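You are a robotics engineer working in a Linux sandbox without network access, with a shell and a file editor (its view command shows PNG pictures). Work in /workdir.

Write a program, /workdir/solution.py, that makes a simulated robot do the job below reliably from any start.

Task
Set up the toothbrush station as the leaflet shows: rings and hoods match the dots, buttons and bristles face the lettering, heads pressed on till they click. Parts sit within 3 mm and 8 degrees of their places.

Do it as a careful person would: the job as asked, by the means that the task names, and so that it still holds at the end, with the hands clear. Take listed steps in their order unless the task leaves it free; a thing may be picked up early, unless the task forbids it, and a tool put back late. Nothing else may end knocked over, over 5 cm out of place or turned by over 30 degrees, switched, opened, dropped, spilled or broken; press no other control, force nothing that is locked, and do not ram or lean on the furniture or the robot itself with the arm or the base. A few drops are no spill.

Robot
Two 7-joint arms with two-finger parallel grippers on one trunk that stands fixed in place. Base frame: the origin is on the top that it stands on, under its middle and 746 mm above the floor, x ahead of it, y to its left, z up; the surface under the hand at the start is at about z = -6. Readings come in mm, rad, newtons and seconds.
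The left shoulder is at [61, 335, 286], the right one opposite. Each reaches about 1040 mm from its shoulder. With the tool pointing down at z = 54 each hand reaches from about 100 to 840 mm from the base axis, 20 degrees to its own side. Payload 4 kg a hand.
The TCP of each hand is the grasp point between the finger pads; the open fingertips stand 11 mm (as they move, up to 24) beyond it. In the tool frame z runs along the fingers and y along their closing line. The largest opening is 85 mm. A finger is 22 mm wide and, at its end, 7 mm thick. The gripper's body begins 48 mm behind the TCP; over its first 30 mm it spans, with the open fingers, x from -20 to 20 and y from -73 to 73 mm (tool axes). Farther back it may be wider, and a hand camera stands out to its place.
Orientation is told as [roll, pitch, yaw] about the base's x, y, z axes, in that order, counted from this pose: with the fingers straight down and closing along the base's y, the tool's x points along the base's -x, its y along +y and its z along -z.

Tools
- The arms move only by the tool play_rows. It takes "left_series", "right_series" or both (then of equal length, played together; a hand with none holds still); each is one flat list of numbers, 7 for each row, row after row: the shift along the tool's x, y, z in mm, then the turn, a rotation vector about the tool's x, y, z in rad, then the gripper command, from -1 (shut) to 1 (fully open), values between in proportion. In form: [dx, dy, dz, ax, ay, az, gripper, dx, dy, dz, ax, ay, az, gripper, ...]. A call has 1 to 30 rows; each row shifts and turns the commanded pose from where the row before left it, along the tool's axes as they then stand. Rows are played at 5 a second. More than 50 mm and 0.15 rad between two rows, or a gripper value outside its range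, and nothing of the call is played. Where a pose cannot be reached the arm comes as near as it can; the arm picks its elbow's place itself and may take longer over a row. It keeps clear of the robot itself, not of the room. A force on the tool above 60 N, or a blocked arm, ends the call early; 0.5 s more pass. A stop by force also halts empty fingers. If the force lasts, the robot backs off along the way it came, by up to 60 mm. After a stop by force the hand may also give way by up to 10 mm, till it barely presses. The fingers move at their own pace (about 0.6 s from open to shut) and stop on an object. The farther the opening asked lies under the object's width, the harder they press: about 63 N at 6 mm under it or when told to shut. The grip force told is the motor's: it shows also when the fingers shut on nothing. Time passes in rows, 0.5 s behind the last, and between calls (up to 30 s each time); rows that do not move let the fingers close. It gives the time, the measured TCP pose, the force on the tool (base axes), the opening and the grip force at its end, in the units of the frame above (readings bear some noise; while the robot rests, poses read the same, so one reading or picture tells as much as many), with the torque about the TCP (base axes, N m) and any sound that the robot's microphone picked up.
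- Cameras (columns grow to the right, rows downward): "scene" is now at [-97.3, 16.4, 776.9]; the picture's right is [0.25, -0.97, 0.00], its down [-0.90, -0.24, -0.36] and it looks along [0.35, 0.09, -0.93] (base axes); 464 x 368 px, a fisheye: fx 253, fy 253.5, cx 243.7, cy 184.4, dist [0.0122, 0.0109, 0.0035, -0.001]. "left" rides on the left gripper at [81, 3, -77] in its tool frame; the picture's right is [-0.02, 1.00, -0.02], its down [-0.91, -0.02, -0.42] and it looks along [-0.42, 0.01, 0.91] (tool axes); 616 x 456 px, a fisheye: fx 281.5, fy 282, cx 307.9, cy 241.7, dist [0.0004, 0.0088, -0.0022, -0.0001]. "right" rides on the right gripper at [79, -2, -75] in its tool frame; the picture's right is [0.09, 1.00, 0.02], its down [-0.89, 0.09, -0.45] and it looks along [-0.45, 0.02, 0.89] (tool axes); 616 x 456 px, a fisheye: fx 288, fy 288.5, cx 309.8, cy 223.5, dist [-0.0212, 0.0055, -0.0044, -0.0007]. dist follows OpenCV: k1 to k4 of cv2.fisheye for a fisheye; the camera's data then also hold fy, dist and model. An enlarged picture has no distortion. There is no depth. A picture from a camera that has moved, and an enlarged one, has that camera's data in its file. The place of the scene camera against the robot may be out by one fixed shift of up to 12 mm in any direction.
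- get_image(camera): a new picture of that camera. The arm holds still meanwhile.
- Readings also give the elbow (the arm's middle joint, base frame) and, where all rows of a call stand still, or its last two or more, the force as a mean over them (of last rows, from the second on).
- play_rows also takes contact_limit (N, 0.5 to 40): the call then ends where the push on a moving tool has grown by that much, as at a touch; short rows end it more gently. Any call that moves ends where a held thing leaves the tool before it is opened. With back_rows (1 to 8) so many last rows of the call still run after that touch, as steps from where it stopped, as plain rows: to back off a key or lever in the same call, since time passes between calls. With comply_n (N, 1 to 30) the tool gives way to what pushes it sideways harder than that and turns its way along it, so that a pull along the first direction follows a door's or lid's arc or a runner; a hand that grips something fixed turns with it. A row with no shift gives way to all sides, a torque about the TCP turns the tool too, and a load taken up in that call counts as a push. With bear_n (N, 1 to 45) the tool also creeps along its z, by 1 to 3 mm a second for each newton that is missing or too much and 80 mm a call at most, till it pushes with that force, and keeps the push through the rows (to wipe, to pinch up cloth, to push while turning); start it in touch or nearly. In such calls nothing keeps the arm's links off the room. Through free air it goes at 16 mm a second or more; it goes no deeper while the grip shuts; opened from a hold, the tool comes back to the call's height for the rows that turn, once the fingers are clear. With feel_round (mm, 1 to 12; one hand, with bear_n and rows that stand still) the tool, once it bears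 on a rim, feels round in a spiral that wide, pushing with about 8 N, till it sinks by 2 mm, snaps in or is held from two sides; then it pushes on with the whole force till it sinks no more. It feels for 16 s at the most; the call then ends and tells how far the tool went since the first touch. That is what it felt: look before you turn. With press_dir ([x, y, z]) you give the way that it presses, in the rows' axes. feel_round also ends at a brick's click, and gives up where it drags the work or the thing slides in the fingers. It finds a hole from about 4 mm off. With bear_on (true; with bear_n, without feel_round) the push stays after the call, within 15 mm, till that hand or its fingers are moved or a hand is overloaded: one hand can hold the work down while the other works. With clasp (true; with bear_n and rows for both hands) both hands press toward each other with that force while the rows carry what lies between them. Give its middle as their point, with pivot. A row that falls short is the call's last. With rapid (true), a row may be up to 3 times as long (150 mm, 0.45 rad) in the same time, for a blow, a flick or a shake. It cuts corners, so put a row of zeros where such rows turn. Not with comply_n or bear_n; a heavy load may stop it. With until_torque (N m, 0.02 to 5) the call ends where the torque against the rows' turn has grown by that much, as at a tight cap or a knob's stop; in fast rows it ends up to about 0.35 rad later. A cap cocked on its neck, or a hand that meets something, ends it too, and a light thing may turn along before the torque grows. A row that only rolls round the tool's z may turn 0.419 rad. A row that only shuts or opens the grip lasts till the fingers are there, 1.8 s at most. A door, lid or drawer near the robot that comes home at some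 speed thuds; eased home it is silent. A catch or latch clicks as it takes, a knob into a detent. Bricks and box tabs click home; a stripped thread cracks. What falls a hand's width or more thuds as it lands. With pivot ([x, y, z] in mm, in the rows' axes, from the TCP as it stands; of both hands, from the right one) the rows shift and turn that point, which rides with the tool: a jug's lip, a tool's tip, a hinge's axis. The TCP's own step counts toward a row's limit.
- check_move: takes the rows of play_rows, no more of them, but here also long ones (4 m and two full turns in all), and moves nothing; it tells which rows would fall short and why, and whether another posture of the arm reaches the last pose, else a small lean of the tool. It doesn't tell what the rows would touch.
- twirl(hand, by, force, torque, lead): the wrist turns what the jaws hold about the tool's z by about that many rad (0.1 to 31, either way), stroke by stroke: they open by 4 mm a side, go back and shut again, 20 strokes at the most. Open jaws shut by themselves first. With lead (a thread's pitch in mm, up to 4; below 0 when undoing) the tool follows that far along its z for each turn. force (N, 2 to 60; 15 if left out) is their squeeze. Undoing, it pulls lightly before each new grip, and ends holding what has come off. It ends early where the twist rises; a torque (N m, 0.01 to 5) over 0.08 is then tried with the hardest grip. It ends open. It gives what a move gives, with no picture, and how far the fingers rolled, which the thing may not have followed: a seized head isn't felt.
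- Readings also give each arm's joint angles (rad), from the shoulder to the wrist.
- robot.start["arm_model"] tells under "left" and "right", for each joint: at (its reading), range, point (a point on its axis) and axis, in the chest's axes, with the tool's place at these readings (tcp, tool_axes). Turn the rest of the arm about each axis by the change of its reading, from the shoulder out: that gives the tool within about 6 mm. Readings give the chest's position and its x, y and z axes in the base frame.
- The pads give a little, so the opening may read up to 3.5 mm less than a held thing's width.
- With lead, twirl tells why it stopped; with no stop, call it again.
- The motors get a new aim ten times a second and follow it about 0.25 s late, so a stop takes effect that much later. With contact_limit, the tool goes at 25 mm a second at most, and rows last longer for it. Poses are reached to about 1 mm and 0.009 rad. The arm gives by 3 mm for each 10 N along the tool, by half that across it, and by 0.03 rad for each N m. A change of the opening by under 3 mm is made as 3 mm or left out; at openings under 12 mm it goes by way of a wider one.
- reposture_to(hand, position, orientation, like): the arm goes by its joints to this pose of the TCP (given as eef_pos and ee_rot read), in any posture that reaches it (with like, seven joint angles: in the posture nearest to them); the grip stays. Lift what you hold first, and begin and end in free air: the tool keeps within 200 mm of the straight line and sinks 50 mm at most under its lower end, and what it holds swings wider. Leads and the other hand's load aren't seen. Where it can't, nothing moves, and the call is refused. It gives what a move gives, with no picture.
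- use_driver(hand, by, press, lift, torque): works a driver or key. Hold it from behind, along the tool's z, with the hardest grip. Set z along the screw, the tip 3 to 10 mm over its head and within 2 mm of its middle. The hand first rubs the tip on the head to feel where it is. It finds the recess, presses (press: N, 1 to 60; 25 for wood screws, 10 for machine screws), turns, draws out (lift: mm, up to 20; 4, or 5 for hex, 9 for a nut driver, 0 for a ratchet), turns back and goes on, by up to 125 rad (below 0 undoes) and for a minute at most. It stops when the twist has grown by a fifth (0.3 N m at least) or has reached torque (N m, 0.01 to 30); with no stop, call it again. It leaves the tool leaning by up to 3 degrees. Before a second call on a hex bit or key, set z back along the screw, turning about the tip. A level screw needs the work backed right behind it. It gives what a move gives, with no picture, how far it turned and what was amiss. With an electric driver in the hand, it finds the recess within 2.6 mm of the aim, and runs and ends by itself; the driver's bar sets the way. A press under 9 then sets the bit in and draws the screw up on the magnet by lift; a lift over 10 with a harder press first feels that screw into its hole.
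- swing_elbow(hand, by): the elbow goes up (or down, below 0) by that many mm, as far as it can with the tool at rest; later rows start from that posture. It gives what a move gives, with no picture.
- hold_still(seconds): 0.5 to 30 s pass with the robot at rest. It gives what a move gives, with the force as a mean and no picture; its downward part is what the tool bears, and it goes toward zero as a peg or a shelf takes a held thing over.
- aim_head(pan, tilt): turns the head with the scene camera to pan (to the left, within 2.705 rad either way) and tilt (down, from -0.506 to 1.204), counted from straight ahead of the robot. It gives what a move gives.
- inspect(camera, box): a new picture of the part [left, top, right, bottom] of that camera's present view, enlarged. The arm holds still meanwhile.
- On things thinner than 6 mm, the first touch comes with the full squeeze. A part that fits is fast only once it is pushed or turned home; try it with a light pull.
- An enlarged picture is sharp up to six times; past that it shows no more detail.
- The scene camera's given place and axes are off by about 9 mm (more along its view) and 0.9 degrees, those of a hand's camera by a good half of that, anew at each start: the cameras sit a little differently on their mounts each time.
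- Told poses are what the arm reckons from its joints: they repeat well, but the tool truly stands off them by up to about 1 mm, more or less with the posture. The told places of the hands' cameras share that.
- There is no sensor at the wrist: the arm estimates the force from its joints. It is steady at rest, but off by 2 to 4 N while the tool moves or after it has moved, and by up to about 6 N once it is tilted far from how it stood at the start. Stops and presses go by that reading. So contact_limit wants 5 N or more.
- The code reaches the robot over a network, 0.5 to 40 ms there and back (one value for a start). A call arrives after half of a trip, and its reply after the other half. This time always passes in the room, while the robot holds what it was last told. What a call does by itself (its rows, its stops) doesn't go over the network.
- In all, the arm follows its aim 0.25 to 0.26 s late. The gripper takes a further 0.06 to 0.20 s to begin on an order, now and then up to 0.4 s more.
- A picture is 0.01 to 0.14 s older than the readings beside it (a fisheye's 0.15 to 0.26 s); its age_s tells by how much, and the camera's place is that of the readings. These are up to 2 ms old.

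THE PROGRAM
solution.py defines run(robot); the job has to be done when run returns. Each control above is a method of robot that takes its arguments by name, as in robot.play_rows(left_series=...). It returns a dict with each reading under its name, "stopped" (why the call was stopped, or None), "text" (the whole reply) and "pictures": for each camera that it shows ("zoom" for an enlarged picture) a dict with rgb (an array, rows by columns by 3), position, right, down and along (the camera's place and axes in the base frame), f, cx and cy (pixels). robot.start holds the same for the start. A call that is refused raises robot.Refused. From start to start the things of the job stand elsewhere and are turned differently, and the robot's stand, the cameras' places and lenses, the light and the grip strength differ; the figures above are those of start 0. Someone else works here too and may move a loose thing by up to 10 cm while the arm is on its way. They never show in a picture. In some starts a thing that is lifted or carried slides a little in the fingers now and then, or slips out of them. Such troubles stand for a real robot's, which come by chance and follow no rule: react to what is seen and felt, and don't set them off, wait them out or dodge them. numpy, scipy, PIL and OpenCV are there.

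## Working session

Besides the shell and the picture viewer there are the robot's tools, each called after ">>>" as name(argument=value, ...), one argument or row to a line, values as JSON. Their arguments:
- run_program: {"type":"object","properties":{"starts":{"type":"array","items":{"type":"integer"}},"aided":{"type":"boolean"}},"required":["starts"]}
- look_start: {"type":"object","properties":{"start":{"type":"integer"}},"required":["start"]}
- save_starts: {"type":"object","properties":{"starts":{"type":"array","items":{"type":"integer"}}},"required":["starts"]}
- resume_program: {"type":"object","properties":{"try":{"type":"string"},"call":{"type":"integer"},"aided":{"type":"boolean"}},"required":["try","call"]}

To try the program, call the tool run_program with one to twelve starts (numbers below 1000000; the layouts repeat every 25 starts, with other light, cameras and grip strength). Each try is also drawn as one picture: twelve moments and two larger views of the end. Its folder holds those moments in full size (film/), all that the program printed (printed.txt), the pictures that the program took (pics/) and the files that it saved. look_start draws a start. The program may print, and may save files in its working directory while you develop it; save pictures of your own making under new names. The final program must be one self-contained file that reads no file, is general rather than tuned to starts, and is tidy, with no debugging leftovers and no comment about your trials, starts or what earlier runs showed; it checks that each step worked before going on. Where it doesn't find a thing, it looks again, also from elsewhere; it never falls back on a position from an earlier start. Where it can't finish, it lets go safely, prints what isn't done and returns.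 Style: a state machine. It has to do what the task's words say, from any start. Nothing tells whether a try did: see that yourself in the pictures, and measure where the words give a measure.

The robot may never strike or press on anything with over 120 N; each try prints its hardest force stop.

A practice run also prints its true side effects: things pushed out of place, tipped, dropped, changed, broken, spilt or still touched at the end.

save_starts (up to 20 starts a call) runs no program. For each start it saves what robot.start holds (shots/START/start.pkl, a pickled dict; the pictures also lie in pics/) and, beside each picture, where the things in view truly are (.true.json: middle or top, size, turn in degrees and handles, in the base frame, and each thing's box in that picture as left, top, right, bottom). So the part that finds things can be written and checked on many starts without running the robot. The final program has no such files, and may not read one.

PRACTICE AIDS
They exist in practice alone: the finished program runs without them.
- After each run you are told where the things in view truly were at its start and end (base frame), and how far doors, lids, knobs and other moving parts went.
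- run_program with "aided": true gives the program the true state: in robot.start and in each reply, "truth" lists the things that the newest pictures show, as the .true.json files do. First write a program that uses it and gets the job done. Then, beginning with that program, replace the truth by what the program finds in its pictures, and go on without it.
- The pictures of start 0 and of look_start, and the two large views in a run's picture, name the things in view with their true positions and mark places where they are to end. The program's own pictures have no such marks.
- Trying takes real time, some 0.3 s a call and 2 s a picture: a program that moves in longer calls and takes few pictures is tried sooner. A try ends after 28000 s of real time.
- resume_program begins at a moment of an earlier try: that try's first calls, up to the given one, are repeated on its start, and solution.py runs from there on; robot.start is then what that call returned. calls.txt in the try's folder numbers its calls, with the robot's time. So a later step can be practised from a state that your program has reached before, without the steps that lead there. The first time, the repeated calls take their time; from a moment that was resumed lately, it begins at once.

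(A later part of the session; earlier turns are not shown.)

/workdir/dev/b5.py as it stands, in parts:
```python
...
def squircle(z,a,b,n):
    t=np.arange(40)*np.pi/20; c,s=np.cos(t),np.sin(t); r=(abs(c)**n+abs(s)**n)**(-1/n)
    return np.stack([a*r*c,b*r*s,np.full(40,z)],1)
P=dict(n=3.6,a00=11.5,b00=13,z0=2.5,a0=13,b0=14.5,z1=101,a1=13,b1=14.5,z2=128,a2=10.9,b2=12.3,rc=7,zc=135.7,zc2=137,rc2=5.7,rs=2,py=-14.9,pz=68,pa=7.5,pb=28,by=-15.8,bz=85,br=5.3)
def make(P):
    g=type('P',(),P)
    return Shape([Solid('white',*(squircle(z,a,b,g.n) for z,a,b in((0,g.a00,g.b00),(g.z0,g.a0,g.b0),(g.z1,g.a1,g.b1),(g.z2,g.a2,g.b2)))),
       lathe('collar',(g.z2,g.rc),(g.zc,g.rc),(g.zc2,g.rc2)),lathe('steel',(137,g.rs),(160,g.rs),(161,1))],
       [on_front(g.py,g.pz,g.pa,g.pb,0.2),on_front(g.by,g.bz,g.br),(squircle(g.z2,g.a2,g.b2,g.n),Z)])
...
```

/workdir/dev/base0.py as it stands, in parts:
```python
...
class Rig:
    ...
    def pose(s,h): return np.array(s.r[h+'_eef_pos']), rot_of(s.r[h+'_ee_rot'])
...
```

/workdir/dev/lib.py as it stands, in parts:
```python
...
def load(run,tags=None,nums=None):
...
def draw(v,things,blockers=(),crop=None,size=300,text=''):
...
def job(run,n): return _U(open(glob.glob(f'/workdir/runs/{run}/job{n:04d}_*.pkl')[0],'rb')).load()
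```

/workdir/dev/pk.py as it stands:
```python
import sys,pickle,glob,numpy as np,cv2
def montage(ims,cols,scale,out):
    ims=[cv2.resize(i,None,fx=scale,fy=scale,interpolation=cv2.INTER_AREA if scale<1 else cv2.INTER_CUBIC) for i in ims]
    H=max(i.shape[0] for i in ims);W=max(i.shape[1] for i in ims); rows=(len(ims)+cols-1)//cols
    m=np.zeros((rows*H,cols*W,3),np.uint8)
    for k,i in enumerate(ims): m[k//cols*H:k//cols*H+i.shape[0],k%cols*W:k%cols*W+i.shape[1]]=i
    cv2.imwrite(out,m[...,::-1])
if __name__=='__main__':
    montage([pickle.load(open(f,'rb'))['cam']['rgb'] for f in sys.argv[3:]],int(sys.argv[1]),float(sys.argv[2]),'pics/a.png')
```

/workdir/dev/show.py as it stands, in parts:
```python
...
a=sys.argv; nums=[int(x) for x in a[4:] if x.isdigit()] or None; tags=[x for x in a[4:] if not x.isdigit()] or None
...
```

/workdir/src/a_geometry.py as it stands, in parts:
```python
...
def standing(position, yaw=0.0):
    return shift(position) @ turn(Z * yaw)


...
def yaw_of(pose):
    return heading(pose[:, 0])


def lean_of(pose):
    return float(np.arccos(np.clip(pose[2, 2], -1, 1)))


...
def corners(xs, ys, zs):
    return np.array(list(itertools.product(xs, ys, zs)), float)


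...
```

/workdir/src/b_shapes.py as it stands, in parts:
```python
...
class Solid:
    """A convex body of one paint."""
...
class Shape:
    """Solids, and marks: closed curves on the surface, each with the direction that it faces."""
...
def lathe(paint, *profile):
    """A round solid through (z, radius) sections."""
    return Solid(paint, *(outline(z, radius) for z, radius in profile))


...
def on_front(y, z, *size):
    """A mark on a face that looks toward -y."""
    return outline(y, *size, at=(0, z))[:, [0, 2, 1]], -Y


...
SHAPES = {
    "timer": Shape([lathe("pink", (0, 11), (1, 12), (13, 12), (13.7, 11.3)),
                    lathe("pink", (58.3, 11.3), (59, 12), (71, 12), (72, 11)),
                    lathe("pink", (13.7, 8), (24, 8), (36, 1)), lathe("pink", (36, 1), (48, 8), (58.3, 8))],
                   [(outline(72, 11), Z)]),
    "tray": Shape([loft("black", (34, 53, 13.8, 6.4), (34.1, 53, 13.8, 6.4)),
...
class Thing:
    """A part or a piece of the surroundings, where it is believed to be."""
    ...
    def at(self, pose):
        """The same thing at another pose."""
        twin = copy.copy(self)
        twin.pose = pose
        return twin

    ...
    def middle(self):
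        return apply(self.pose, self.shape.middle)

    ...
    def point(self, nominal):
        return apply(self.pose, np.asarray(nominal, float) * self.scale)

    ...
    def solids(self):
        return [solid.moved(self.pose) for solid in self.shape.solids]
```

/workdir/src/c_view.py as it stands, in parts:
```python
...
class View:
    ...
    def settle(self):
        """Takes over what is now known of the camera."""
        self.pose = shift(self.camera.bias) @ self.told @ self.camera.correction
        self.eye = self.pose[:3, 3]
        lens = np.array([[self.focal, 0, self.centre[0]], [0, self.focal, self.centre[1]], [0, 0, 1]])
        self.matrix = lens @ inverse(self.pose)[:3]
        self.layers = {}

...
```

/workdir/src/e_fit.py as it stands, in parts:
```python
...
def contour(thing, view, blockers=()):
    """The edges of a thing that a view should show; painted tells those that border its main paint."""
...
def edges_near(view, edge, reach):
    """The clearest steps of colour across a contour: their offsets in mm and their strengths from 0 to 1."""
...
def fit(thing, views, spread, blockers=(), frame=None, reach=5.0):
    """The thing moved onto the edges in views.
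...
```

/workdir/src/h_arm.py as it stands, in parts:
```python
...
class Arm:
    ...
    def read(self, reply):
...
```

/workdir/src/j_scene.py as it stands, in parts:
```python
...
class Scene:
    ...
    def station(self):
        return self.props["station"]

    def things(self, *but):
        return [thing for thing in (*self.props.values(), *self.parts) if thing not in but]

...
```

```bash
cd /workdir && cat build.py dev/hook.py res.sh lg.sh calls.sh rep.sh lib.py show.py ed.py; ls . dev runs
```

```text
import glob,sys
parts=[open(f).read().rstrip('\n') for f in sorted(glob.glob('/workdir/src/*.py'))+sys.argv[1:]]
open('/workdir/solution.py','w').write('\n\n\n'.join(parts)+'\n')
import runpy
assert callable(runpy.run_path('/workdir/solution.py')['run'])
import pickle,time
_LOG=open('log.txt','w'); _N=[0,0]
np.set_printoptions(precision=2,suppress=True,linewidth=200)
def log(*a): print(*a,file=_LOG,flush=True)
class Spy:
    def __init__(s,robot):
        s._r=robot; s.start=robot.start; s.Refused=robot.Refused; s.truth=robot.start.get('truth')
    def __getattr__(s,k):
        f=getattr(s._r,k)
        def g(**kw):
            try: r=f(**kw)
            except s.Refused as e:
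                log('   REFUSED',k,e); raise
            _N[0]+=1; s.last=r
            if r.get('pictures'): s.truth=r.get('truth')
            h=kw.get('hand') or ('left' if 'left_series' in kw else 'right')
            ex=[l for l in r['text'].split('\n') if l and not l.startswith(('t:','left_','right_','chest','head pan','left joints','right joints'))]
            if h+'_eef_pos' in r:
                o={a:b for a,b in kw.items() if 'series' not in a and a not in('position','orientation','like','hand')}
                log('   #%d %.1f'%(_N[0],r['t']),k[:4],len(kw.get(h+'_series',[]))//7,o or '',h[0],r[h+'_eef_pos'],r[h+'_ee_rot'],'F',r[h+'_ft_force'],'Tz',r[h+'_ft_torque'][2],'o',r[h+'_opening'],r[h+'_gripper_force'],'q',np.round(r[h+'_joint angles'],1).tolist(),r['stopped'] or '',ex or '')
            elif k=='check_move' and 'every row' not in r['text']: log('   #%d'%_N[0],r['text'][:400])
            return r
        return g
_look=Arm.look
def _spy_look(self,points):
    v=_look(self,points); r=self.robot.last; c=dict(r['pictures']['zoom']); v.number=_N[0]
    c['rgb']=cv2.imencode('.png',c['rgb'])[1]
    pickle.dump(dict(cam=c,hand=self.name,pose=self.pose,opening=self.opening,truth=r.get('truth'),correction=self.camera.correction,bias=self.camera.bias,white=self.camera.white,tag=getattr(self,'tag','')),open('v%04d.pkl'%_N[0],'wb'))
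    log('   look #%d'%_N[0],getattr(self,'tag',''))
    return v
Arm.look=_spy_look
def _ps(P): return '(%.1f %.1f %.1f | %.1f° lean %.1f°)'%(*P[:3,3],np.degrees(yaw_of(P)),np.degrees(lean_of(P)))
_J=[None]
def _vs(th):
    c=[t for t in (_J[0].robot.truth or []) if t['name'].endswith(str(th))]
    if not c: return ''
    t=min(c,key=lambda t:norm(th.middle-t['centre']))
    if norm(th.middle-t['centre'])>20 and th.kind in('head','handle','beaker'): return ''
    return ' TRUTH-err %s %.1f° tilt %s'%(np.round(th.middle-t['centre'],1),np.degrees(wrap(yaw_of(th.pose)-np.radians(t['yaw']),2*np.pi/SYMMETRY[th.kind]))*(SYMMETRY[th.kind]<3),t['tilt'])
def _wrap(name):
    f=getattr(Job,name)
    def g(self):
        _J[0]=self
        for a in self.arms: a.tag=name.upper()+(' '+self.move.part.kind if self.move else '')
        log('>>',name.upper(),'#%d'%_N[0]); t=time.process_time()
        H=self.held; P=None if H is None else self.place; I=[(s,s.part) for s in self.seats if s.part and not s.inspected]
        try: r=f(self)
        except Exception as e: log('!! EXC',name,'#%d'%_N[0],type(e).__name__,[l for l in str(e).split('\n') if not l.startswith(('t:','left_','right_','chest','head pan','left joints','right joints'))]); raise
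        m=self.move
        if name in('survey','search'):
            for th in self.scene.things() if self.scene else (): log(' =',th,_ps(th.pose),'%.3f'%th.scale,_vs(th))
            if self.scene and self.missing(): log('!! missing',dict(self.missing()))
        if name=='choose' and m: log('==','#%d'%_N[0],m.part,'' if self.seat else 'DETOUR !!',m.arm.name,'cost %.1f'%m.cost,'tilt %.2f %.2f'%(np.pi-lean_of(m.pick),np.pi-lean_of(m.goal@m.grasp)),'w %.1f'%m.width,m.opening,'grasp',m.grasp[:3,3],_ps(m.part.pose),'cpu %.1f'%(time.process_time()-t))
        if name=='aim':
            D=self.held; log(' * aim',m.part,'foot',(D-H)[:3,3],'rot',np.degrees(rotvec(D@inverse(H))),_AG[0],_vs(m.part),'goal',(self.goal-m.goal)[:3,3])
        if name in('insert','press'): log(' *',name,m.part,(m.arm.pose-P)[:3,3],r.name,'clicks',m.arm.clicks)
        if name=='inspect':
            for s,p in I:
                G=s.goal(self.scene.station); log(' * inspect',p,'OK' if s.part else 'BAD !!',p.middle-p.at(G).middle,'%.1f° lean %.1f°'%(np.degrees(wrap(yaw_of(p.pose)-yaw_of(G),2*np.pi/SYMMETRY[p.kind])),np.degrees(lean_of(p.pose))),getattr(p,'ag',0),_vs(p))
        if r.name in('SEARCH','RECOVER','SURVEY') and name!='prepare' or (name,r.name) in(('verify','INSPECT'),('insert','AIM'),('approach','CHOOSE')): log('!!',name,'->',r.name,'#%d'%_N[0],m and m.part,[str(p) for p in self.lost])
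        if name in('choose','aim','press','inspect','search','recover'):
            R=self.robot; self.robot=None
            for a in self.arms: a.robot=None
            try: open('job%04d_%s.pkl'%(_N[0],r.name),'wb').write(_dumps(self))
            finally:
                self.robot=R
                for a in self.arms: a.robot=R
        return r
    setattr(Job,name,g)
import io
class _P(pickle.Pickler):
    def persistent_id(s,o):
        if isinstance(o,type) and globals().get(o.__name__) is o: return o.__name__
class _U(pickle.Unpickler):
    def persistent_load(s,n): return globals()[n]
def _dumps(o): b=io.BytesIO(); _P(b).dump(o); return b.getvalue()
if 'Job' in globals():
    for _s in State:
        if hasattr(Job,_s.name.lower()): _wrap(_s.name.lower())
    _track=Scene.track
    def _tr(self,th,*a,**k):
        P=th.pose; r=_track(self,th,*a,**k); log(' * track',th,r,(th.pose-P)[:3,3],'%.1f°'%np.degrees(wrap(yaw_of(th.pose)-yaw_of(P))),_AG[0],_vs(th)); return r
    Scene.track=_tr
if 'run' in globals(): run2=run
def run(robot):
    robot=Spy(robot); t0=time.time()
    try: run2(robot)
    except Exception:
        import traceback; print(traceback.format_exc()[-700:]); log(traceback.format_exc())
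    log('wall',time.time()-t0,'cpu',time.process_time())
def load_job(robot,path):
    j=_U(open('/workdir/runs/'+path,'rb')).load(); j.robot=robot
    for a in j.arms: a.robot=robot; a.read(robot.start); a.aim=a.pose if norm((a.aim-a.pose)[:3,3])>14 else a.aim
    _N[0]=int(path.split('job')[-1][:4])
    return j
_play=Arm.play
def _pl(self,rows,goal,**o):
    r=_play(self,rows,goal,**o)
    if norm(np.array(rows).ravel())>0: log('     err',self.name[0],self.tag.replace(' ','_'),len(rows),'feel' if o else 'move',int(r),*np.round((self.pose-goal)[:3,3],1),*np.round(rotvec(self.pose@inverse(goal))*1000))
    return r
Arm.play=_pl
_AG=[0]; _ag=agreement
def agreement(th,*a,**k):
    r=_ag(th,*a,**k); _AG[0]=th.ag=np.array(r); return r
#!/bin/bash
# res.sh RUN CALL [number of CHOOSE states to run]
cd /workdir; f=$(ls runs/$1/job$(printf %04d $2)_*.pkl | head -1); echo "RESUME='${f#runs/}'; LIMIT=${3:-999}" > /tmp/r.py; cat /tmp/r.py
python build.py /tmp/r.py dev/resume.py dev/hook.py; rm -f log.txt
#!/bin/bash
# lg.sh RUN [width]: short log
grep -E '^( \*|==|!!|wall)|REFUSED' /workdir/runs/$1/log.txt | cut -c1-${2:-200}
#!/bin/bash
# calls.sh RUN FROM TO
awk -v a=$2 -v b=$3 '{ if (match($0,/#[0-9]+/)) n=substr($0,RSTART+1,RLENGTH-1)+0; if (n>=a && n<=b) print }' /workdir/runs/$1/log.txt | grep -v '^     err' | grep -v '^ =' | cut -c1-${4:-200}
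#!/bin/bash
cd /workdir; for d in runs/$1*; do echo "## $d: $(tail -n 3 $d/printed.txt | cut -c1-200)"; grep -E '!!|^wall|REFUSED' $d/log.txt | cut -c1-${2:-220} | head -${3:-25}; done
.:
build.py
calls.sh
dev
lg.sh
mont.py
pics
rep.sh
res.sh
runs
shots
solution.py
src
start0

dev:
aimshow.py
b1.py
b2.py
b3.py
b4.py
b5.py
base0.py
big0.pkl
big1.pkl
big2.pkl
big3.pkl
big4.pkl
big5.pkl
big6.pkl
big7.pkl
big8.pkl
big9.pkl
cal0.pkl
cal1.pkl
cal1.py
cal2.pkl
cal3.pkl
cal4.pkl
cal5.pkl
cal6.pkl
cal7.pkl
cal8.pkl
cal9.pkl
e1.py
e10.py
e2.py
e3.py
e4.py
e5.py
e6.py
e7.py
e8.py
e9.py
ed.py
hook.py
lib.py
meas.py
meas2.py
meas3.py
pk.py
resume.py
show.py
t1.py
t10.py
t11.py
t12.py
t13.py
t14.py
t15.py
t16.py
t2.py
t3.py
t4.py
t5.py
t6.py
t7.py
t8.py
t9.py

runs:
002_start3
003_start3
004_start3
005_start3
007_start0
007_start1
007_start2
007_start3
007_start4
007_start5
007_start6
007_start7
007_start8
007_start9
008_start2
008_start7
009_start0
009_start1
009_start2
009_start27
009_start3
009_start5
010_start2
010_start7
010_start8
011_start7
012_start7
013_start7
014_start7
016_start26
016_start30
017_start26
017_start28
018_start26
019_start26
020_start26
021_start28
022_start28
023_start25
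023_start27
023_start28
024_start28
025_start25
025_start26
025_start27
025_start29
025_start30
025_start31
026_start31cat: lib.py: No such file or directory
cat: show.py: No such file or directory
cat: ed.py: No such file or directory
```

```bash
cd /workdir && cat dev/lib.py dev/show.py dev/ed.py dev/resume.py dev/e10.py dev/b5.py; ls runs/026_start31 | head -60; df -h . | tail -1
```

```text
import glob,pickle,sys,time
sys.path.insert(0,'/workdir/dev')
for _f in sorted(glob.glob('/workdir/src/*.py')): exec(compile(open(_f).read(),_f,'exec'))
from pk import montage
np.set_printoptions(precision=2,suppress=True,linewidth=200)
def raw(run):
    return [pickle.load(open(f,'rb')) for f in sorted(glob.glob(f'/workdir/runs/{run}/v*.pkl'))]
def survey(i):
    V=raw(f'007_start{i}')[:36]; cams={}
    for v in V:
        if 'dist' in v['cam']: cams.setdefault(v['hand'],Camera(v['hand'],v['cam']))
    views=[]
    for v in V:
        if 'dist' not in v['cam']:
            w=View(cams[v['hand']],v['cam']); w.tag=v['tag']; w.read=v['read']; views.append(w)
    truth={}
    for v in V:
        for t in v['truth']: truth[(t['name'],tuple(np.round(np.array(t['centre'])/6)))]=t
    T=[]
    for t in truth.values():
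        if not any(u['name']==t['name'] and norm(np.array(u['centre'])-t['centre'])<4 for u in T): T.append(t)
    return cams,views,T
_C={}
def load(run,tags=None,nums=None):
    out=[]
    for f in sorted(glob.glob(f'/workdir/runs/{run}/v*.pkl')):
        n=int(f[-8:-4])
        if nums is not None and n not in nums: continue
        d=pickle.load(open(f,'rb'))
        if tags is not None and not any(t in d['tag'] for t in tags): continue
        d['cam']['rgb']=cv2.imdecode(d['cam']['rgb'],1)
        c=Camera.__new__(Camera); c.name=d['hand']; c.correction=d['correction']; c.white=d['white']; c.bias=d.get('bias',np.zeros(3))
        v=View(c,d['cam'],[s.moved(d['pose']) for s in finger_solids(round(d['opening']))]); v.raw=d['cam']['rgb']; v.tag=d['tag']; v.number=n; v.truth=d['truth']; v.tool=d['pose']; v.opening=d['opening']; out.append(v)
    return out
def label(im,t):
    im=np.ascontiguousarray(im); cv2.putText(im,t,(5,24),0,0.8,(255,255,0),2); return im
def gain(im): return np.clip(im*(200/np.percentile(im,99)),0,255).astype(np.uint8)
def draw(v,things,blockers=(),crop=None,size=300,text=''):
    im=gain(v.raw); k=1; o=np.zeros(2)
    if crop is not None:
        u=v.project(crop); c=(u.min(0)+u.max(0))/2; h=np.ptp(u,axis=0).max()*0.6+6; k=size/(2*h); o=c-h
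    else: k=size/im.shape[0]
    im=cv2.warpAffine(v.raw,np.array([[k,0,-o[0]*k],[0,k,-o[1]*k]]),(size,size),flags=cv2.INTER_LINEAR); im=gain(im)
    for t in things:
        e=contour(t,v,blockers)
        for u,p in zip((v.project(e.points)-o)*k,e.painted): cv2.circle(im,tuple((u*8).round().astype(int).tolist()),6,(255,0,255) if p else(0,255,255),-1,cv2.LINE_AA,3)
    cv2.putText(im,text,(3,14),0,0.45,(255,255,0),1); return im
def tpose(t): return standing([t['centre'][0],t['centre'][1],t['foot_top_z'][0]],np.radians(t['yaw']))@shift((0,1.75*('head' in t['name']),0))
def tthing(t,s):
    w=t['name'].split(); return Thing(w[-1],s,tpose(t),w[0] if w[-1] in('ring','hood') else None)
def tri(obs):
    A=np.zeros((3,3)); b=np.zeros(3)
    for v,u in obs:
        d=unit(v.pose[:3,:3]@np.r_[(np.array(u)-v.centre)/v.focal,1]); M=np.eye(3)-np.outer(d,d); A+=M; b+=M@v.eye
    return np.linalg.solve(A,b)
def onz(v,u,z):
    d=v.pose[:3,:3]@np.r_[(np.array(u)-v.centre)/v.focal,1]; return v.eye+d*(z-v.eye[2])/d[2]
class _U(pickle.Unpickler):
    def persistent_load(s,n): return globals()[n]
def job(run,n): return _U(open(glob.glob(f'/workdir/runs/{run}/job{n:04d}_*.pkl')[0],'rb')).load()
from lib import *
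a=sys.argv; nums=[int(x) for x in a[4:] if x.isdigit()] or None; tags=[x for x in a[4:] if not x.isdigit()] or None
montage([label(gain(v.raw),f'{v.number} {v.tag}') for v in load(a[1],tags,nums)],int(a[2]),float(a[3]),'/workdir/pics/a.png')
def sub(f,a,b):
    f='/workdir/'+f; s=open(f).read(); assert s.count(a)==1,(f,a,s.count(a)); open(f,'w').write(s.replace(a,b))
def between(f,a,b,new):
    f='/workdir/'+f; s=open(f).read(); i=s.index(a); j=s.index(b,i) if b else len(s); open(f,'w').write(s[:i]+new+s[j:])
def run(robot):
    j=load_job(robot,RESUME); state=State[RESUME.split('_')[-1][:-4]]; n=0
    while state is not State.DONE:
        n+=state is State.CHOOSE
        if n>LIMIT: break
        try: state=getattr(j,state.name.lower())()
        except (Halted,robot.Refused):
            j.halts+=1; state=State.RECOVER if j.halts<MOST_HALTS else State.FINISH
def run(robot):
    j=load_job(robot,'025_start31/job0344_APPROACH.pkl'); S=j.scene; _J[0]=j
    def go(arm,tag,th,r,looks):
        for a in j.arms: a.tag=tag
        j.engage(arm)
        for l in looks:
            try: j.look_round(th.middle,r,[l])
            except Exception as e: log('!!',str(e)[:100])
    H=sorted([p for p in S.parts if p.kind=='handle'],key=lambda p:p.middle[1])
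    go(j.arms[0],'handle',H[3],85,[(d,a,t) for d,t in((260,0.85),(240,0.35),(230,-0.2)) for a in(-2.9,2.9,2.3,1.6,0.9,-2.2)])
    go(j.arms[0],'rack',S.props['rack'],125,[(d,a,t) for d,t in((200,0.3),(190,-0.42)) for a in(2.6,1.2,-0.4)])
    hs=sorted([p for p in S.parts if p.kind=='head'],key=lambda p:p.middle[1])
    go(j.arms[1],'head',hs[0],45,[(d,a,t) for d,t in((230,0.75),(200,0.35),(190,-0.2)) for a in(-2.6,2.9,2.2,1.5,0.8,0.1)])
from lib import *
def squircle(z,a,b,n):
    t=np.arange(40)*np.pi/20; c,s=np.cos(t),np.sin(t); r=(abs(c)**n+abs(s)**n)**(-1/n)
    return np.stack([a*r*c,b*r*s,np.full(40,z)],1)
P=dict(n=3.6,a00=11.5,b00=13,z0=2.5,a0=13,b0=14.5,z1=101,a1=13,b1=14.5,z2=128,a2=10.9,b2=12.3,rc=7,zc=135.7,zc2=137,rc2=5.7,rs=2,py=-14.9,pz=68,pa=7.5,pb=28,by=-15.8,bz=85,br=5.3)
def make(P):
    g=type('P',(),P)
    return Shape([Solid('white',*(squircle(z,a,b,g.n) for z,a,b in((0,g.a00,g.b00),(g.z0,g.a0,g.b0),(g.z1,g.a1,g.b1),(g.z2,g.a2,g.b2)))),
       lathe('collar',(g.z2,g.rc),(g.zc,g.rc),(g.zc2,g.rc2)),lathe('steel',(137,g.rs),(160,g.rs),(161,1))],
       [on_front(g.py,g.pz,g.pa,g.pb,0.2),on_front(g.by,g.bz,g.br),(squircle(g.z2,g.a2,g.b2,g.n),Z)])
def cases(runs,tags=('APPROACH handle','VERIFY handle','INSPECT','AIM handle')):
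    C=[]
    for run in runs:
        J=sorted(int(f.split('job')[-1][:4]) for f in glob.glob(f'/workdir/runs/{run}/job*'))
        for v in load(run,tags,range(150,420)):
            T=[t for t in v.truth if 'handle' in t['name'] and t['tilt']<=('AIM' in v.tag)]
            if not T or any('ring' in t['name'] and t['centre'][2]>100 for t in v.truth): continue
            S=job(run,max(n for n in J if n<=v.number)).scene; s=S.station.scale
            th=min((tthing(t,s) for t in T),key=lambda t:norm(v.project(t.middle)-v.size/2))
            if v.pixels_per_mm(th.middle)<2.3 or v.shows(th.points()).mean()<0.5: continue
            p=min(S.parts,key=lambda p:norm(p.middle-th.middle))
            v.layers={}; v.raw=None
            C.append([v,th,S.blockers(p) if norm(p.middle-th.middle)<30 else [],run])
    return C
if __name__=='__main__':
    C=cases(['025_start31','025_start26','025_start29','025_start25','025_start30'])[::2]; print(len(C))
    def score(P):
        SHAPES['handle']=make(P); tot=[]
        for v,th,B,_ in C:
            e=contour(Thing('handle',th.scale,th.pose),v,B)
            o,s=edges_near(v,e,1.5); tot.append((np.minimum(1.5*s,1)*np.exp(-0.5*(o/0.35)**2)).max(1).mean())
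        return np.mean(tot)
    for rnd in range(5):
        SHAPES['handle']=make(P)
        for c in C: c[1]=fit(Thing('handle',c[1].scale,c[1].pose),[c[0]],(1.5,1.5,0.4,0.004,0.004,0),c[2],reach=3)
        b=score(P); print(rnd,b,flush=True)
        for k in P:
            d={'n':0.3,'z1':3,'z0':0.7,'pz':0.4,'pb':0.4,'bz':0.4}.get(k,0.2)*(1 if rnd<3 else 0.5)
            for sg in(1,-1):
                ok=False
                while True:
                    Q=dict(P); Q[k]+=sg*d; q=score(Q)
                    if q>b+1e-4: P,b,ok=Q,q,True
                    else: break
                if ok: break
        print(b,{k:round(v,2) for k,v in P.items()},flush=True)
calls.txt
film
film.png
log.txt
pics
printed.txt
solution.py
v0349.pkl
v0353.pkl
v0357.pkl
v0361.pkl
v0364.pkl
v0368.pkl
v0372.pkl
v0375.pkl
v0379.pkl
v0383.pkl
v0387.pkl
v0391.pkl
v0397.pkl
v0401.pkl
v0405.pkl
v0409.pkl
v0412.pkl
v0415.pkl
v0419.pkl
/dev/vda        252G  4.8G   77G   6% /
```

```bash
cd /workdir/dev && python show.py 026_start31 5 0.33 handle rack head; python -c "
from PIL import Image; print(Image.open('/workdir/pics/a.png').size)"
```

```text
(1015, 812)
```

View /workdir/pics/a.png

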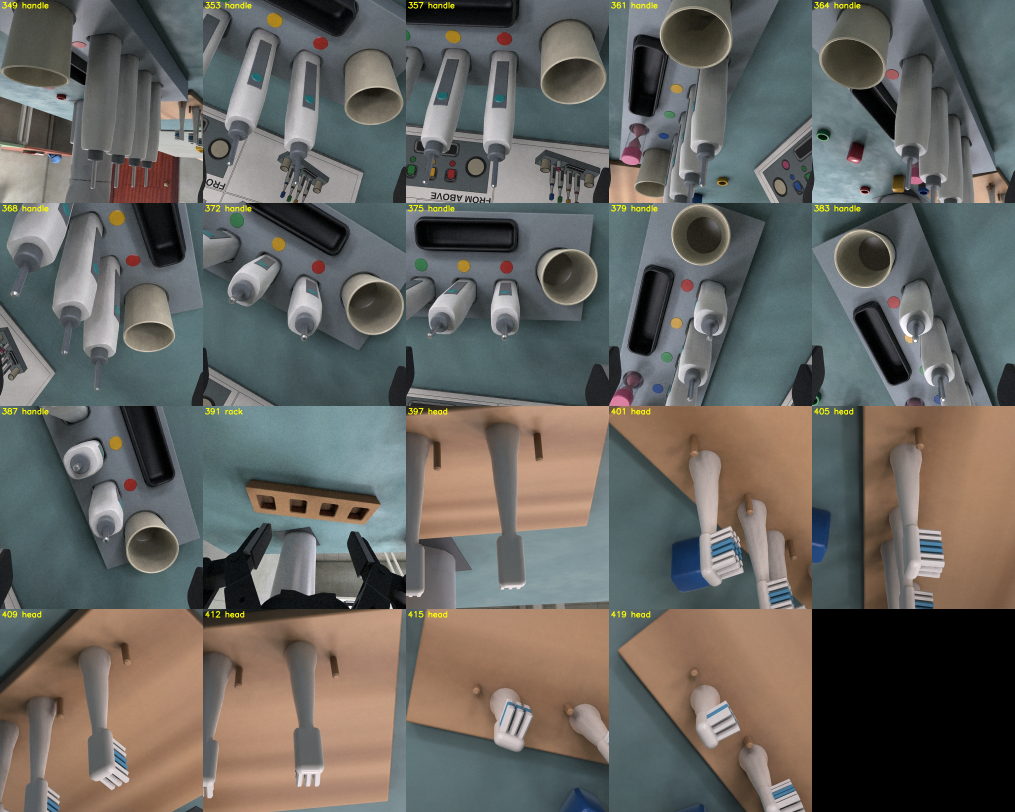

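```bash
cd /workdir/dev && cat > b6.py <<'EOF'
from lib import *
V=load('026_start31',['handle']); S=job('025_start31',344).scene
H=sorted([p for p in S.parts if p.kind=='handle'],key=lambda p:p.middle[1])
print(S.station.scale)
for t in V[2].truth:
    if 'handle' in t['name']: print(t)
ims=[draw(v,[],crop=H[3].point(corners((-16,16),(-16,16),(40,140))),size=400,text=str(v.number)) for v in V if v.number in(353,357,364,368,375,387)]
montage(ims,3,1,'/workdir/pics/a.png')
EOF
python b6.py
```

```text
0.9499625035721039
{'name': 'toothbrush handle', 'centre': [317.0, -3.0, 88.0], 'size': [25.0, 28.0, 153.0], 'yaw': -97.0, 'tilt': 0, 'foot_top_z': [11.0, 164.0]}
{'name': 'toothbrush handle', 'centre': [310.0, -49.0, 88.0], 'size': [25.0, 28.0, 153.0], 'yaw': -99.0, 'tilt': 0, 'foot_top_z': [11.0, 164.0]}
{'name': 'toothbrush handle', 'centre': [301.0, -97.0, 88.0], 'size': [25.0, 28.0, 153.0], 'yaw': -102.0, 'tilt': 0, 'foot_top_z': [11.0, 164.0]}
{'name': 'toothbrush handle', 'centre': [293.0, -144.0, 88.0], 'size': [25.0, 28.0, 153.0], 'yaw': -102.0, 'tilt': 0, 'foot_top_z': [11.0, 164.0]}
```

View /workdir/pics/a.png

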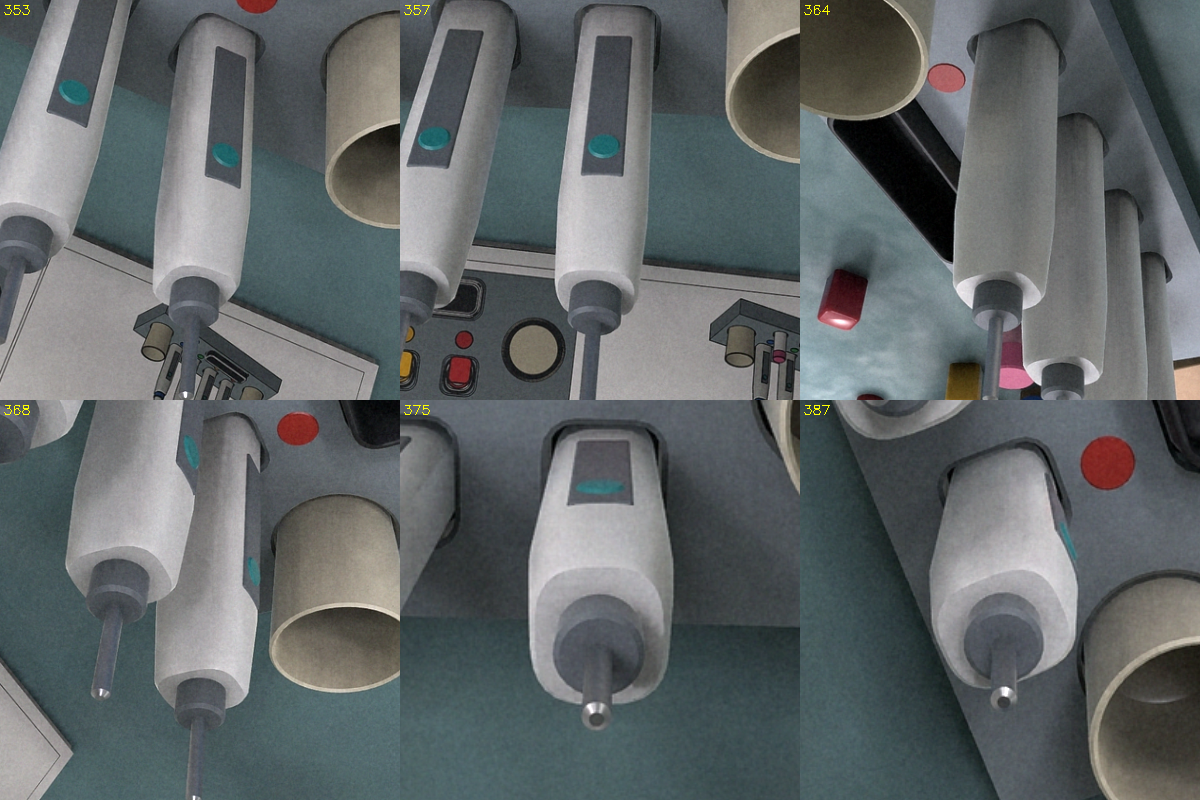

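```bash
cd /workdir/dev && cat > b6.py <<'EOF'
from b5 import *
import lib
V=load('026_start31',['handle']); S=job('025_start31',344).scene; s=S.station.scale
H0=sorted([p for p in S.parts if p.kind=='handle'],key=lambda p:-p.middle[1])
H=[h.at(standing((*h.pose[:2,3],S.station.point((0,0,12))[2]),np.radians(y))) for h,y in zip(H0,(-97,-99,-102,-102))]
fixed=[so for t in S.things() if t.kind in('beaker','station') for so in t.solids()]
def B(i,H): return fixed+[so for j,h in enumerate(H) if j!=i for so in h.solids()]
def sc(v,H,BB):
    tot=0;n=0
    for i in (0,1):
        e=contour(H[i],v,BB[i])
        if len(e.points)<6: continue
        o,st=edges_near(v,e,1.5); tot+=(np.minimum(1.5*st,1)*np.exp(-0.5*(o/SIG)**2)).max(1).sum(); n+=len(o)
    return tot/max(n,1)
def score(P):
    SHAPES['handle']=make(P); G=[Thing('handle',s,h.pose) for h in H]
    return np.mean([sc(v,G,BB) for v in V])
def climb(f,x,steps):
    b=f(x)
    for k,d in enumerate(steps):
        for sg in(1,-1):
            ok=False
            while True:
                y=x.copy(); y[k]+=sg*d; q=f(y)
                if q>b+5e-5: x,b,ok=y,q,True
                else: break
            if ok: break
    f(x); return x,b
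C0=[v.centre.copy() for v in V]; O=[np.zeros(2) for v in V]
for rnd,SIG in enumerate((0.7,0.5,0.4,0.3,0.3,0.25,0.25)):
    SHAPES['handle']=make(P); H=[Thing('handle',s,h.pose) for h in H]; BB=[B(i,H) for i in range(4)]
    H=[fit(h,V,(1,1,0.1,0.004,0.004,0.01),BB[i],reach=2) for i,h in enumerate(H)]
    for k,v in enumerate(V):
        def f(x):
            v.centre=C0[k]+x; v.settle(); return sc(v,H,BB)-0.002*(x@x)
        O[k],_=climb(f,O[k],[0.4,0.4,0.15,0.15])
    keys=list(P); d=[{'n':0.2,'z1':2,'z0':0.7,'pz':0.3,'pb':0.3,'bz':0.3}.get(k,0.16)*(1 if rnd<3 else 0.5) for k in keys]
    x,b=climb(lambda x:score(dict(zip(keys,x))),np.array([P[k] for k in keys],float),d); P=dict(zip(keys,x))
    print(round(b,3),{k:round(float(v),2) for k,v in P.items()},[round(np.degrees(yaw_of(h.pose)),1) for h in H],flush=True)
print(np.round(O,1).tolist()); print([(h.pose[:3,3],np.degrees(lean_of(h.pose))) for h in H])
ims=[draw(v,H[:1],BB[0],crop=H[0].point(corners((-16,16),(-16,16),(40,150))),size=400,text=str(v.number)) for v in V if v.number in(353,357,364,368,375,387)]
montage(ims,3,1,'/workdir/pics/a.png')
EOF
time python b6.py
```

```text
Traceback (most recent call last):
  File "/workdir/dev/b6.py", line 36, in <module>
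    O[k],_=climb(f,O[k],[0.4,0.4,0.15,0.15])
           ~~~~~^^^^^^^^^^^^^^^^^^^^^^^^^^^^
  File "/workdir/dev/b6.py", line 24, in climb
    y=x.copy(); y[k]+=sg*d; q=f(y)
                ~^^^
IndexError: index 2 is out of bounds for axis 0 with size 2

real	0m1.075s
user	0m1.183s
sys	0m0.062s
```

View /workdir/pics/a.png

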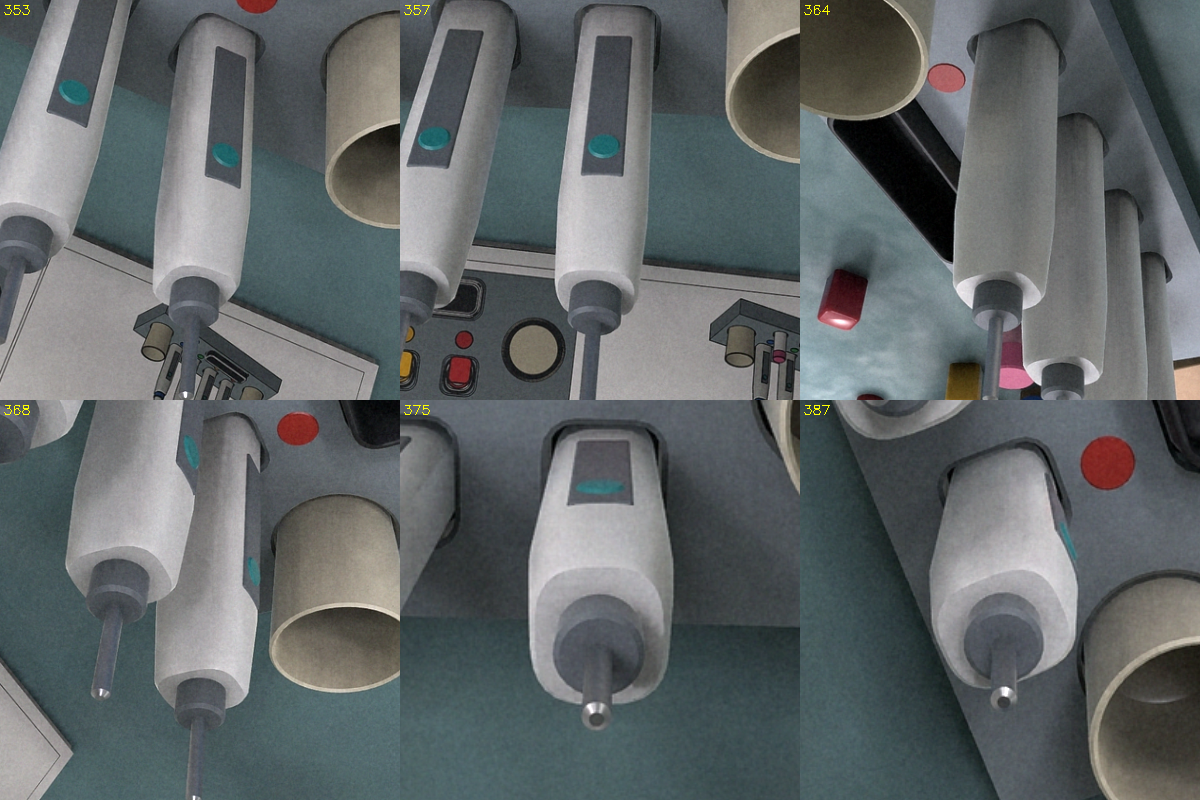

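```bash
cd /workdir/dev && sed -i 's/O\[k\],_=climb(f,O\[k\],\[0.4,0.4,0.15,0.15\])/O[k],_=climb(f,climb(f,O[k],[0.5,0.5])[0],[0.15,0.15])/' b6.py && time python b6.py
```

```text
0.754 {'n': 2.8, 'a00': 11.5, 'b00': 13.0, 'z0': 1.8, 'a0': 13.32, 'b0': 15.14, 'z1': 107.0, 'a1': 13.32, 'b1': 14.66, 'z2': 128.16, 'a2': 10.42, 'b2': 11.98, 'rc': 7.0, 'zc': 136.18, 'zc2': 137.32, 'rc2': 5.7, 'rs': 1.68, 'py': -14.26, 'pz': 69.2, 'pa': 6.06, 'pb': 28.0, 'by': -14.84, 'bz': 86.2, 'br': 4.5} [np.float64(-97.5), np.float64(-99.9), np.float64(-102.0), np.float64(-102.0)]
0.739 {'n': 2.8, 'a00': 11.34, 'b00': 13.16, 'z0': 1.8, 'a0': 13.32, 'b0': 15.3, 'z1': 107.0, 'a1': 13.32, 'b1': 14.66, 'z2': 128.32, 'a2': 10.58, 'b2': 11.82, 'rc': 7.0, 'zc': 136.18, 'zc2': 137.48, 'rc2': 5.7, 'rs': 1.84, 'py': -14.26, 'pz': 69.2, 'pa': 6.06, 'pb': 27.7, 'by': -15.0, 'bz': 86.5, 'br': 4.66} [np.float64(-97.4), np.float64(-99.5), np.float64(-101.9), np.float64(-102.0)]
0.713 {'n': 2.8, 'a00': 11.34, 'b00': 13.16, 'z0': 1.8, 'a0': 13.32, 'b0': 15.62, 'z1': 107.0, 'a1': 13.16, 'b1': 14.66, 'z2': 128.32, 'a2': 10.58, 'b2': 11.82, 'rc': 7.0, 'zc': 136.18, 'zc2': 137.48, 'rc2': 5.54, 'rs': 1.84, 'py': -14.26, 'pz': 69.5, 'pa': 6.06, 'pb': 27.7, 'by': -15.0, 'bz': 86.5, 'br': 4.66} [np.float64(-97.1), np.float64(-99.4), np.float64(-102.0), np.float64(-102.0)]
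0.65 {'n': 2.8, 'a00': 11.26, 'b00': 13.16, 'z0': 1.8, 'a0': 13.48, 'b0': 15.62, 'z1': 107.0, 'a1': 13.16, 'b1': 14.66, 'z2': 128.32, 'a2': 10.58, 'b2': 11.82, 'rc': 7.0, 'zc': 136.18, 'zc2': 137.56, 'rc2': 5.54, 'rs': 2.0, 'py': -14.26, 'pz': 69.65, 'pa': 6.06, 'pb': 27.85, 'by': -15.08, 'bz': 86.65, 'br': 4.66} [np.float64(-97.1), np.float64(-99.4), np.float64(-101.9), np.float64(-102.0)]
0.655 {'n': 2.8, 'a00': 11.34, 'b00': 13.16, 'z0': 1.8, 'a0': 13.48, 'b0': 15.62, 'z1': 107.0, 'a1': 13.16, 'b1': 14.66, 'z2': 128.32, 'a2': 10.58, 'b2': 11.82, 'rc': 7.0, 'zc': 136.18, 'zc2': 137.56, 'rc2': 5.54, 'rs': 2.0, 'py': -14.26, 'pz': 69.65, 'pa': 6.06, 'pb': 27.85, 'by': -15.08, 'bz': 86.65, 'br': 4.66} [np.float64(-97.1), np.float64(-99.4), np.float64(-101.9), np.float64(-102.0)]
0.608 {'n': 2.8, 'a00': 11.42, 'b00': 13.16, 'z0': 1.8, 'a0': 13.48, 'b0': 15.62, 'z1': 107.0, 'a1': 13.16, 'b1': 14.66, 'z2': 128.32, 'a2': 10.58, 'b2': 11.82, 'rc': 7.0, 'zc': 136.18, 'zc2': 137.56, 'rc2': 5.54, 'rs': 2.0, 'py': -14.26, 'pz': 69.65, 'pa': 6.06, 'pb': 27.85, 'by': -15.08, 'bz': 86.65, 'br': 4.66} [np.float64(-97.2), np.float64(-99.4), np.float64(-101.9), np.float64(-102.0)]
0.611 {'n': 2.8, 'a00': 11.58, 'b00': 13.16, 'z0': 1.8, 'a0': 13.48, 'b0': 15.62, 'z1': 107.0, 'a1': 13.16, 'b1': 14.66, 'z2': 128.32, 'a2': 10.42, 'b2': 11.82, 'rc': 7.0, 'zc': 136.18, 'zc2': 137.48, 'rc2': 5.7, 'rs': 2.0, 'py': -14.26, 'pz': 69.5, 'pa': 6.06, 'pb': 27.85, 'by': -15.08, 'bz': 86.65, 'br': 4.66} [np.float64(-97.2), np.float64(-99.4), np.float64(-102.0), np.float64(-102.0)]
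[[0.4, -1.2], [-3.9, 3.3], [-3.2, 2.6], [-7.0, -3.1], [1.6, 0.3], [-2.4, 3.2], [2.0, 0.5], [1.8, -0.2], [-3.7, -0.8], [-3.8, 2.7], [2.2, 4.0]]
[(array([317.64,  -2.22,  10.84]), np.float64(0.3664689596322408)), (array([310.08, -49.84,  10.63]), np.float64(0.08874955182556664)), (array([301.03, -98.43,  10.27]), np.float64(0.5397434340185944)), (array([ 293.51, -143.84,   10.19]), np.float64(0.30926254426781485))]
real	0m29.618s
user	0m29.620s
sys	0m0.137s
```

View /workdir/pics/a.png

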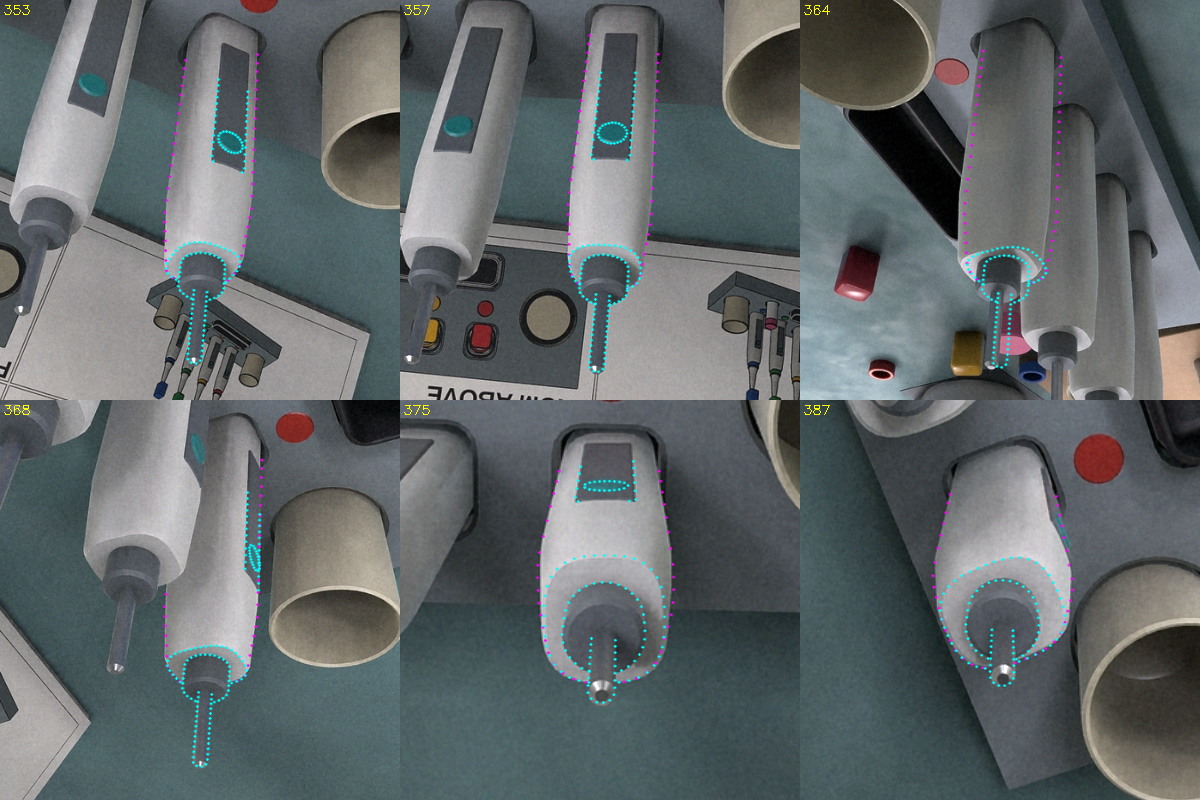

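```bash
cd /workdir/dev && python - <<'EOF'
s=open('b6.py').read()
s=s.replace("import lib\n","""P=dict(n=2.8,a0=13.2,b0=14.6,z1=107,z2=128.3,a2=10.5,b2=11.8,rc=7,zc=136.2,zc2=137.5,rc2=5.6,rs=2,py=0.1,pz=69.5,pa=6.1,pb=27.8,by=0.8,bz=86.6,br=4.7,zt=161)
def make(P):
    g=type('P',(),P)
    return Shape([Solid('white',*(squircle(z,a,b,g.n) for z,a,b in((0,11.5,13),(2,g.a0,g.b0),(g.z1,g.a0,g.b0),(g.z2,g.a2,g.b2)))),
       lathe('collar',(g.z2,g.rc),(g.zc,g.rc),(g.zc2,g.rc2)),lathe('steel',(137,g.rs),(g.zt-1,g.rs),(g.zt,1))],
       [on_front(-g.b0-max(g.py,-0.1),g.pz,g.pa,g.pb,0.2),on_front(-g.b0-g.by,g.bz,g.br),(squircle(g.z2,g.a2,g.b2,g.n),Z)])
""")
s=s.replace("        O[k],_=climb(","        if rnd<2: O[k]=max((np.array(o,float) for o in itertools.product(range(-10,11,2),repeat=2)),key=f)\n        O[k],_=climb(").replace("0.002*(x@x)","0.0003*(x@x)")
open('b6.py','w').write(s)
EOF
time python b6.py | sed 's/np.float64//g'
```

```text
0.849 {'n': 3.0, 'a0': 13.2, 'b0': 14.6, 'z1': 105.0, 'z2': 128.3, 'a2': 10.5, 'b2': 11.8, 'rc': 7.0, 'zc': 136.2, 'zc2': 137.34, 'rc2': 5.76, 'rs': 2.0, 'py': 0.1, 'pz': 69.5, 'pa': 6.1, 'pb': 27.8, 'by': 0.64, 'bz': 86.6, 'br': 4.7, 'zt': 161.32} [(-96.5), (-98.6), (-101.8), (-102.0)]
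0.835 {'n': 3.0, 'a0': 13.2, 'b0': 14.6, 'z1': 105.0, 'z2': 128.3, 'a2': 10.5, 'b2': 11.8, 'rc': 7.0, 'zc': 136.04, 'zc2': 137.34, 'rc2': 5.76, 'rs': 2.0, 'py': -0.06, 'pz': 69.5, 'pa': 6.1, 'pb': 27.8, 'by': 0.8, 'bz': 86.9, 'br': 4.7, 'zt': 161.32} [(-96.8), (-98.9), (-101.9), (-102.0)]
0.802 {'n': 3.0, 'a0': 13.2, 'b0': 14.6, 'z1': 105.0, 'z2': 128.3, 'a2': 10.5, 'b2': 11.8, 'rc': 7.0, 'zc': 136.2, 'zc2': 137.34, 'rc2': 5.92, 'rs': 2.0, 'py': -0.06, 'pz': 69.5, 'pa': 6.1, 'pb': 27.8, 'by': 0.8, 'bz': 86.9, 'br': 4.7, 'zt': 161.48} [(-96.9), (-99.1), (-101.9), (-102.0)]
0.74 {'n': 3.0, 'a0': 13.28, 'b0': 14.6, 'z1': 104.0, 'z2': 128.3, 'a2': 10.34, 'b2': 11.72, 'rc': 7.0, 'zc': 136.2, 'zc2': 137.34, 'rc2': 5.92, 'rs': 2.08, 'py': -0.06, 'pz': 69.35, 'pa': 6.1, 'pb': 27.8, 'by': 0.8, 'bz': 86.9, 'br': 4.7, 'zt': 161.4} [(-97.0), (-99.2), (-101.9), (-102.0)]
0.742 {'n': 3.0, 'a0': 13.28, 'b0': 14.6, 'z1': 105.0, 'z2': 128.3, 'a2': 10.34, 'b2': 11.72, 'rc': 7.0, 'zc': 136.2, 'zc2': 137.26, 'rc2': 6.0, 'rs': 2.08, 'py': -0.06, 'pz': 69.35, 'pa': 6.1, 'pb': 27.8, 'by': 0.88, 'bz': 86.9, 'br': 4.7, 'zt': 161.4} [(-97.1), (-99.4), (-102.0), (-102.0)]
0.695 {'n': 3.0, 'a0': 13.28, 'b0': 14.6, 'z1': 105.0, 'z2': 128.3, 'a2': 10.34, 'b2': 11.64, 'rc': 7.0, 'zc': 136.28, 'zc2': 137.26, 'rc2': 6.0, 'rs': 2.08, 'py': -0.06, 'pz': 69.35, 'pa': 6.1, 'pb': 27.8, 'by': 0.88, 'bz': 86.9, 'br': 4.7, 'zt': 161.4} [(-97.1), (-99.4), (-102.0), (-102.0)]
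0.696 {'n': 3.0, 'a0': 13.28, 'b0': 14.6, 'z1': 104.0, 'z2': 128.3, 'a2': 10.34, 'b2': 11.64, 'rc': 7.0, 'zc': 136.28, 'zc2': 137.26, 'rc2': 6.0, 'rs': 2.08, 'py': -0.06, 'pz': 69.35, 'pa': 6.02, 'pb': 27.8, 'by': 0.88, 'bz': 86.9, 'br': 4.7, 'zt': 161.48} [(-97.1), (-99.4), (-102.0), (-102.0)]
[[-8.2, -1.8], [-3.4, 3.7], [-2.7, 2.8], [-7.2, -3.1], [-7.3, -0.3], [-2.2, 3.6], [2.6, 0.6], [2.4, -0.4], [-4.2, -1.5], [-4.5, 2.5], [3.0, 4.0]]
[(array([318.3 ,  -2.41,  10.81]), (0.47986420316588796)), (array([310.48, -50.07,  10.54]), (0.19948414940287623)), (array([301.54, -98.88,  10.25]), (0.47307461436159104)), (array([ 293.38, -144.65,   10.07]), (0.08792975644014386))]
real	0m34.206s
user	0m34.192s
sys	0m0.122s
```

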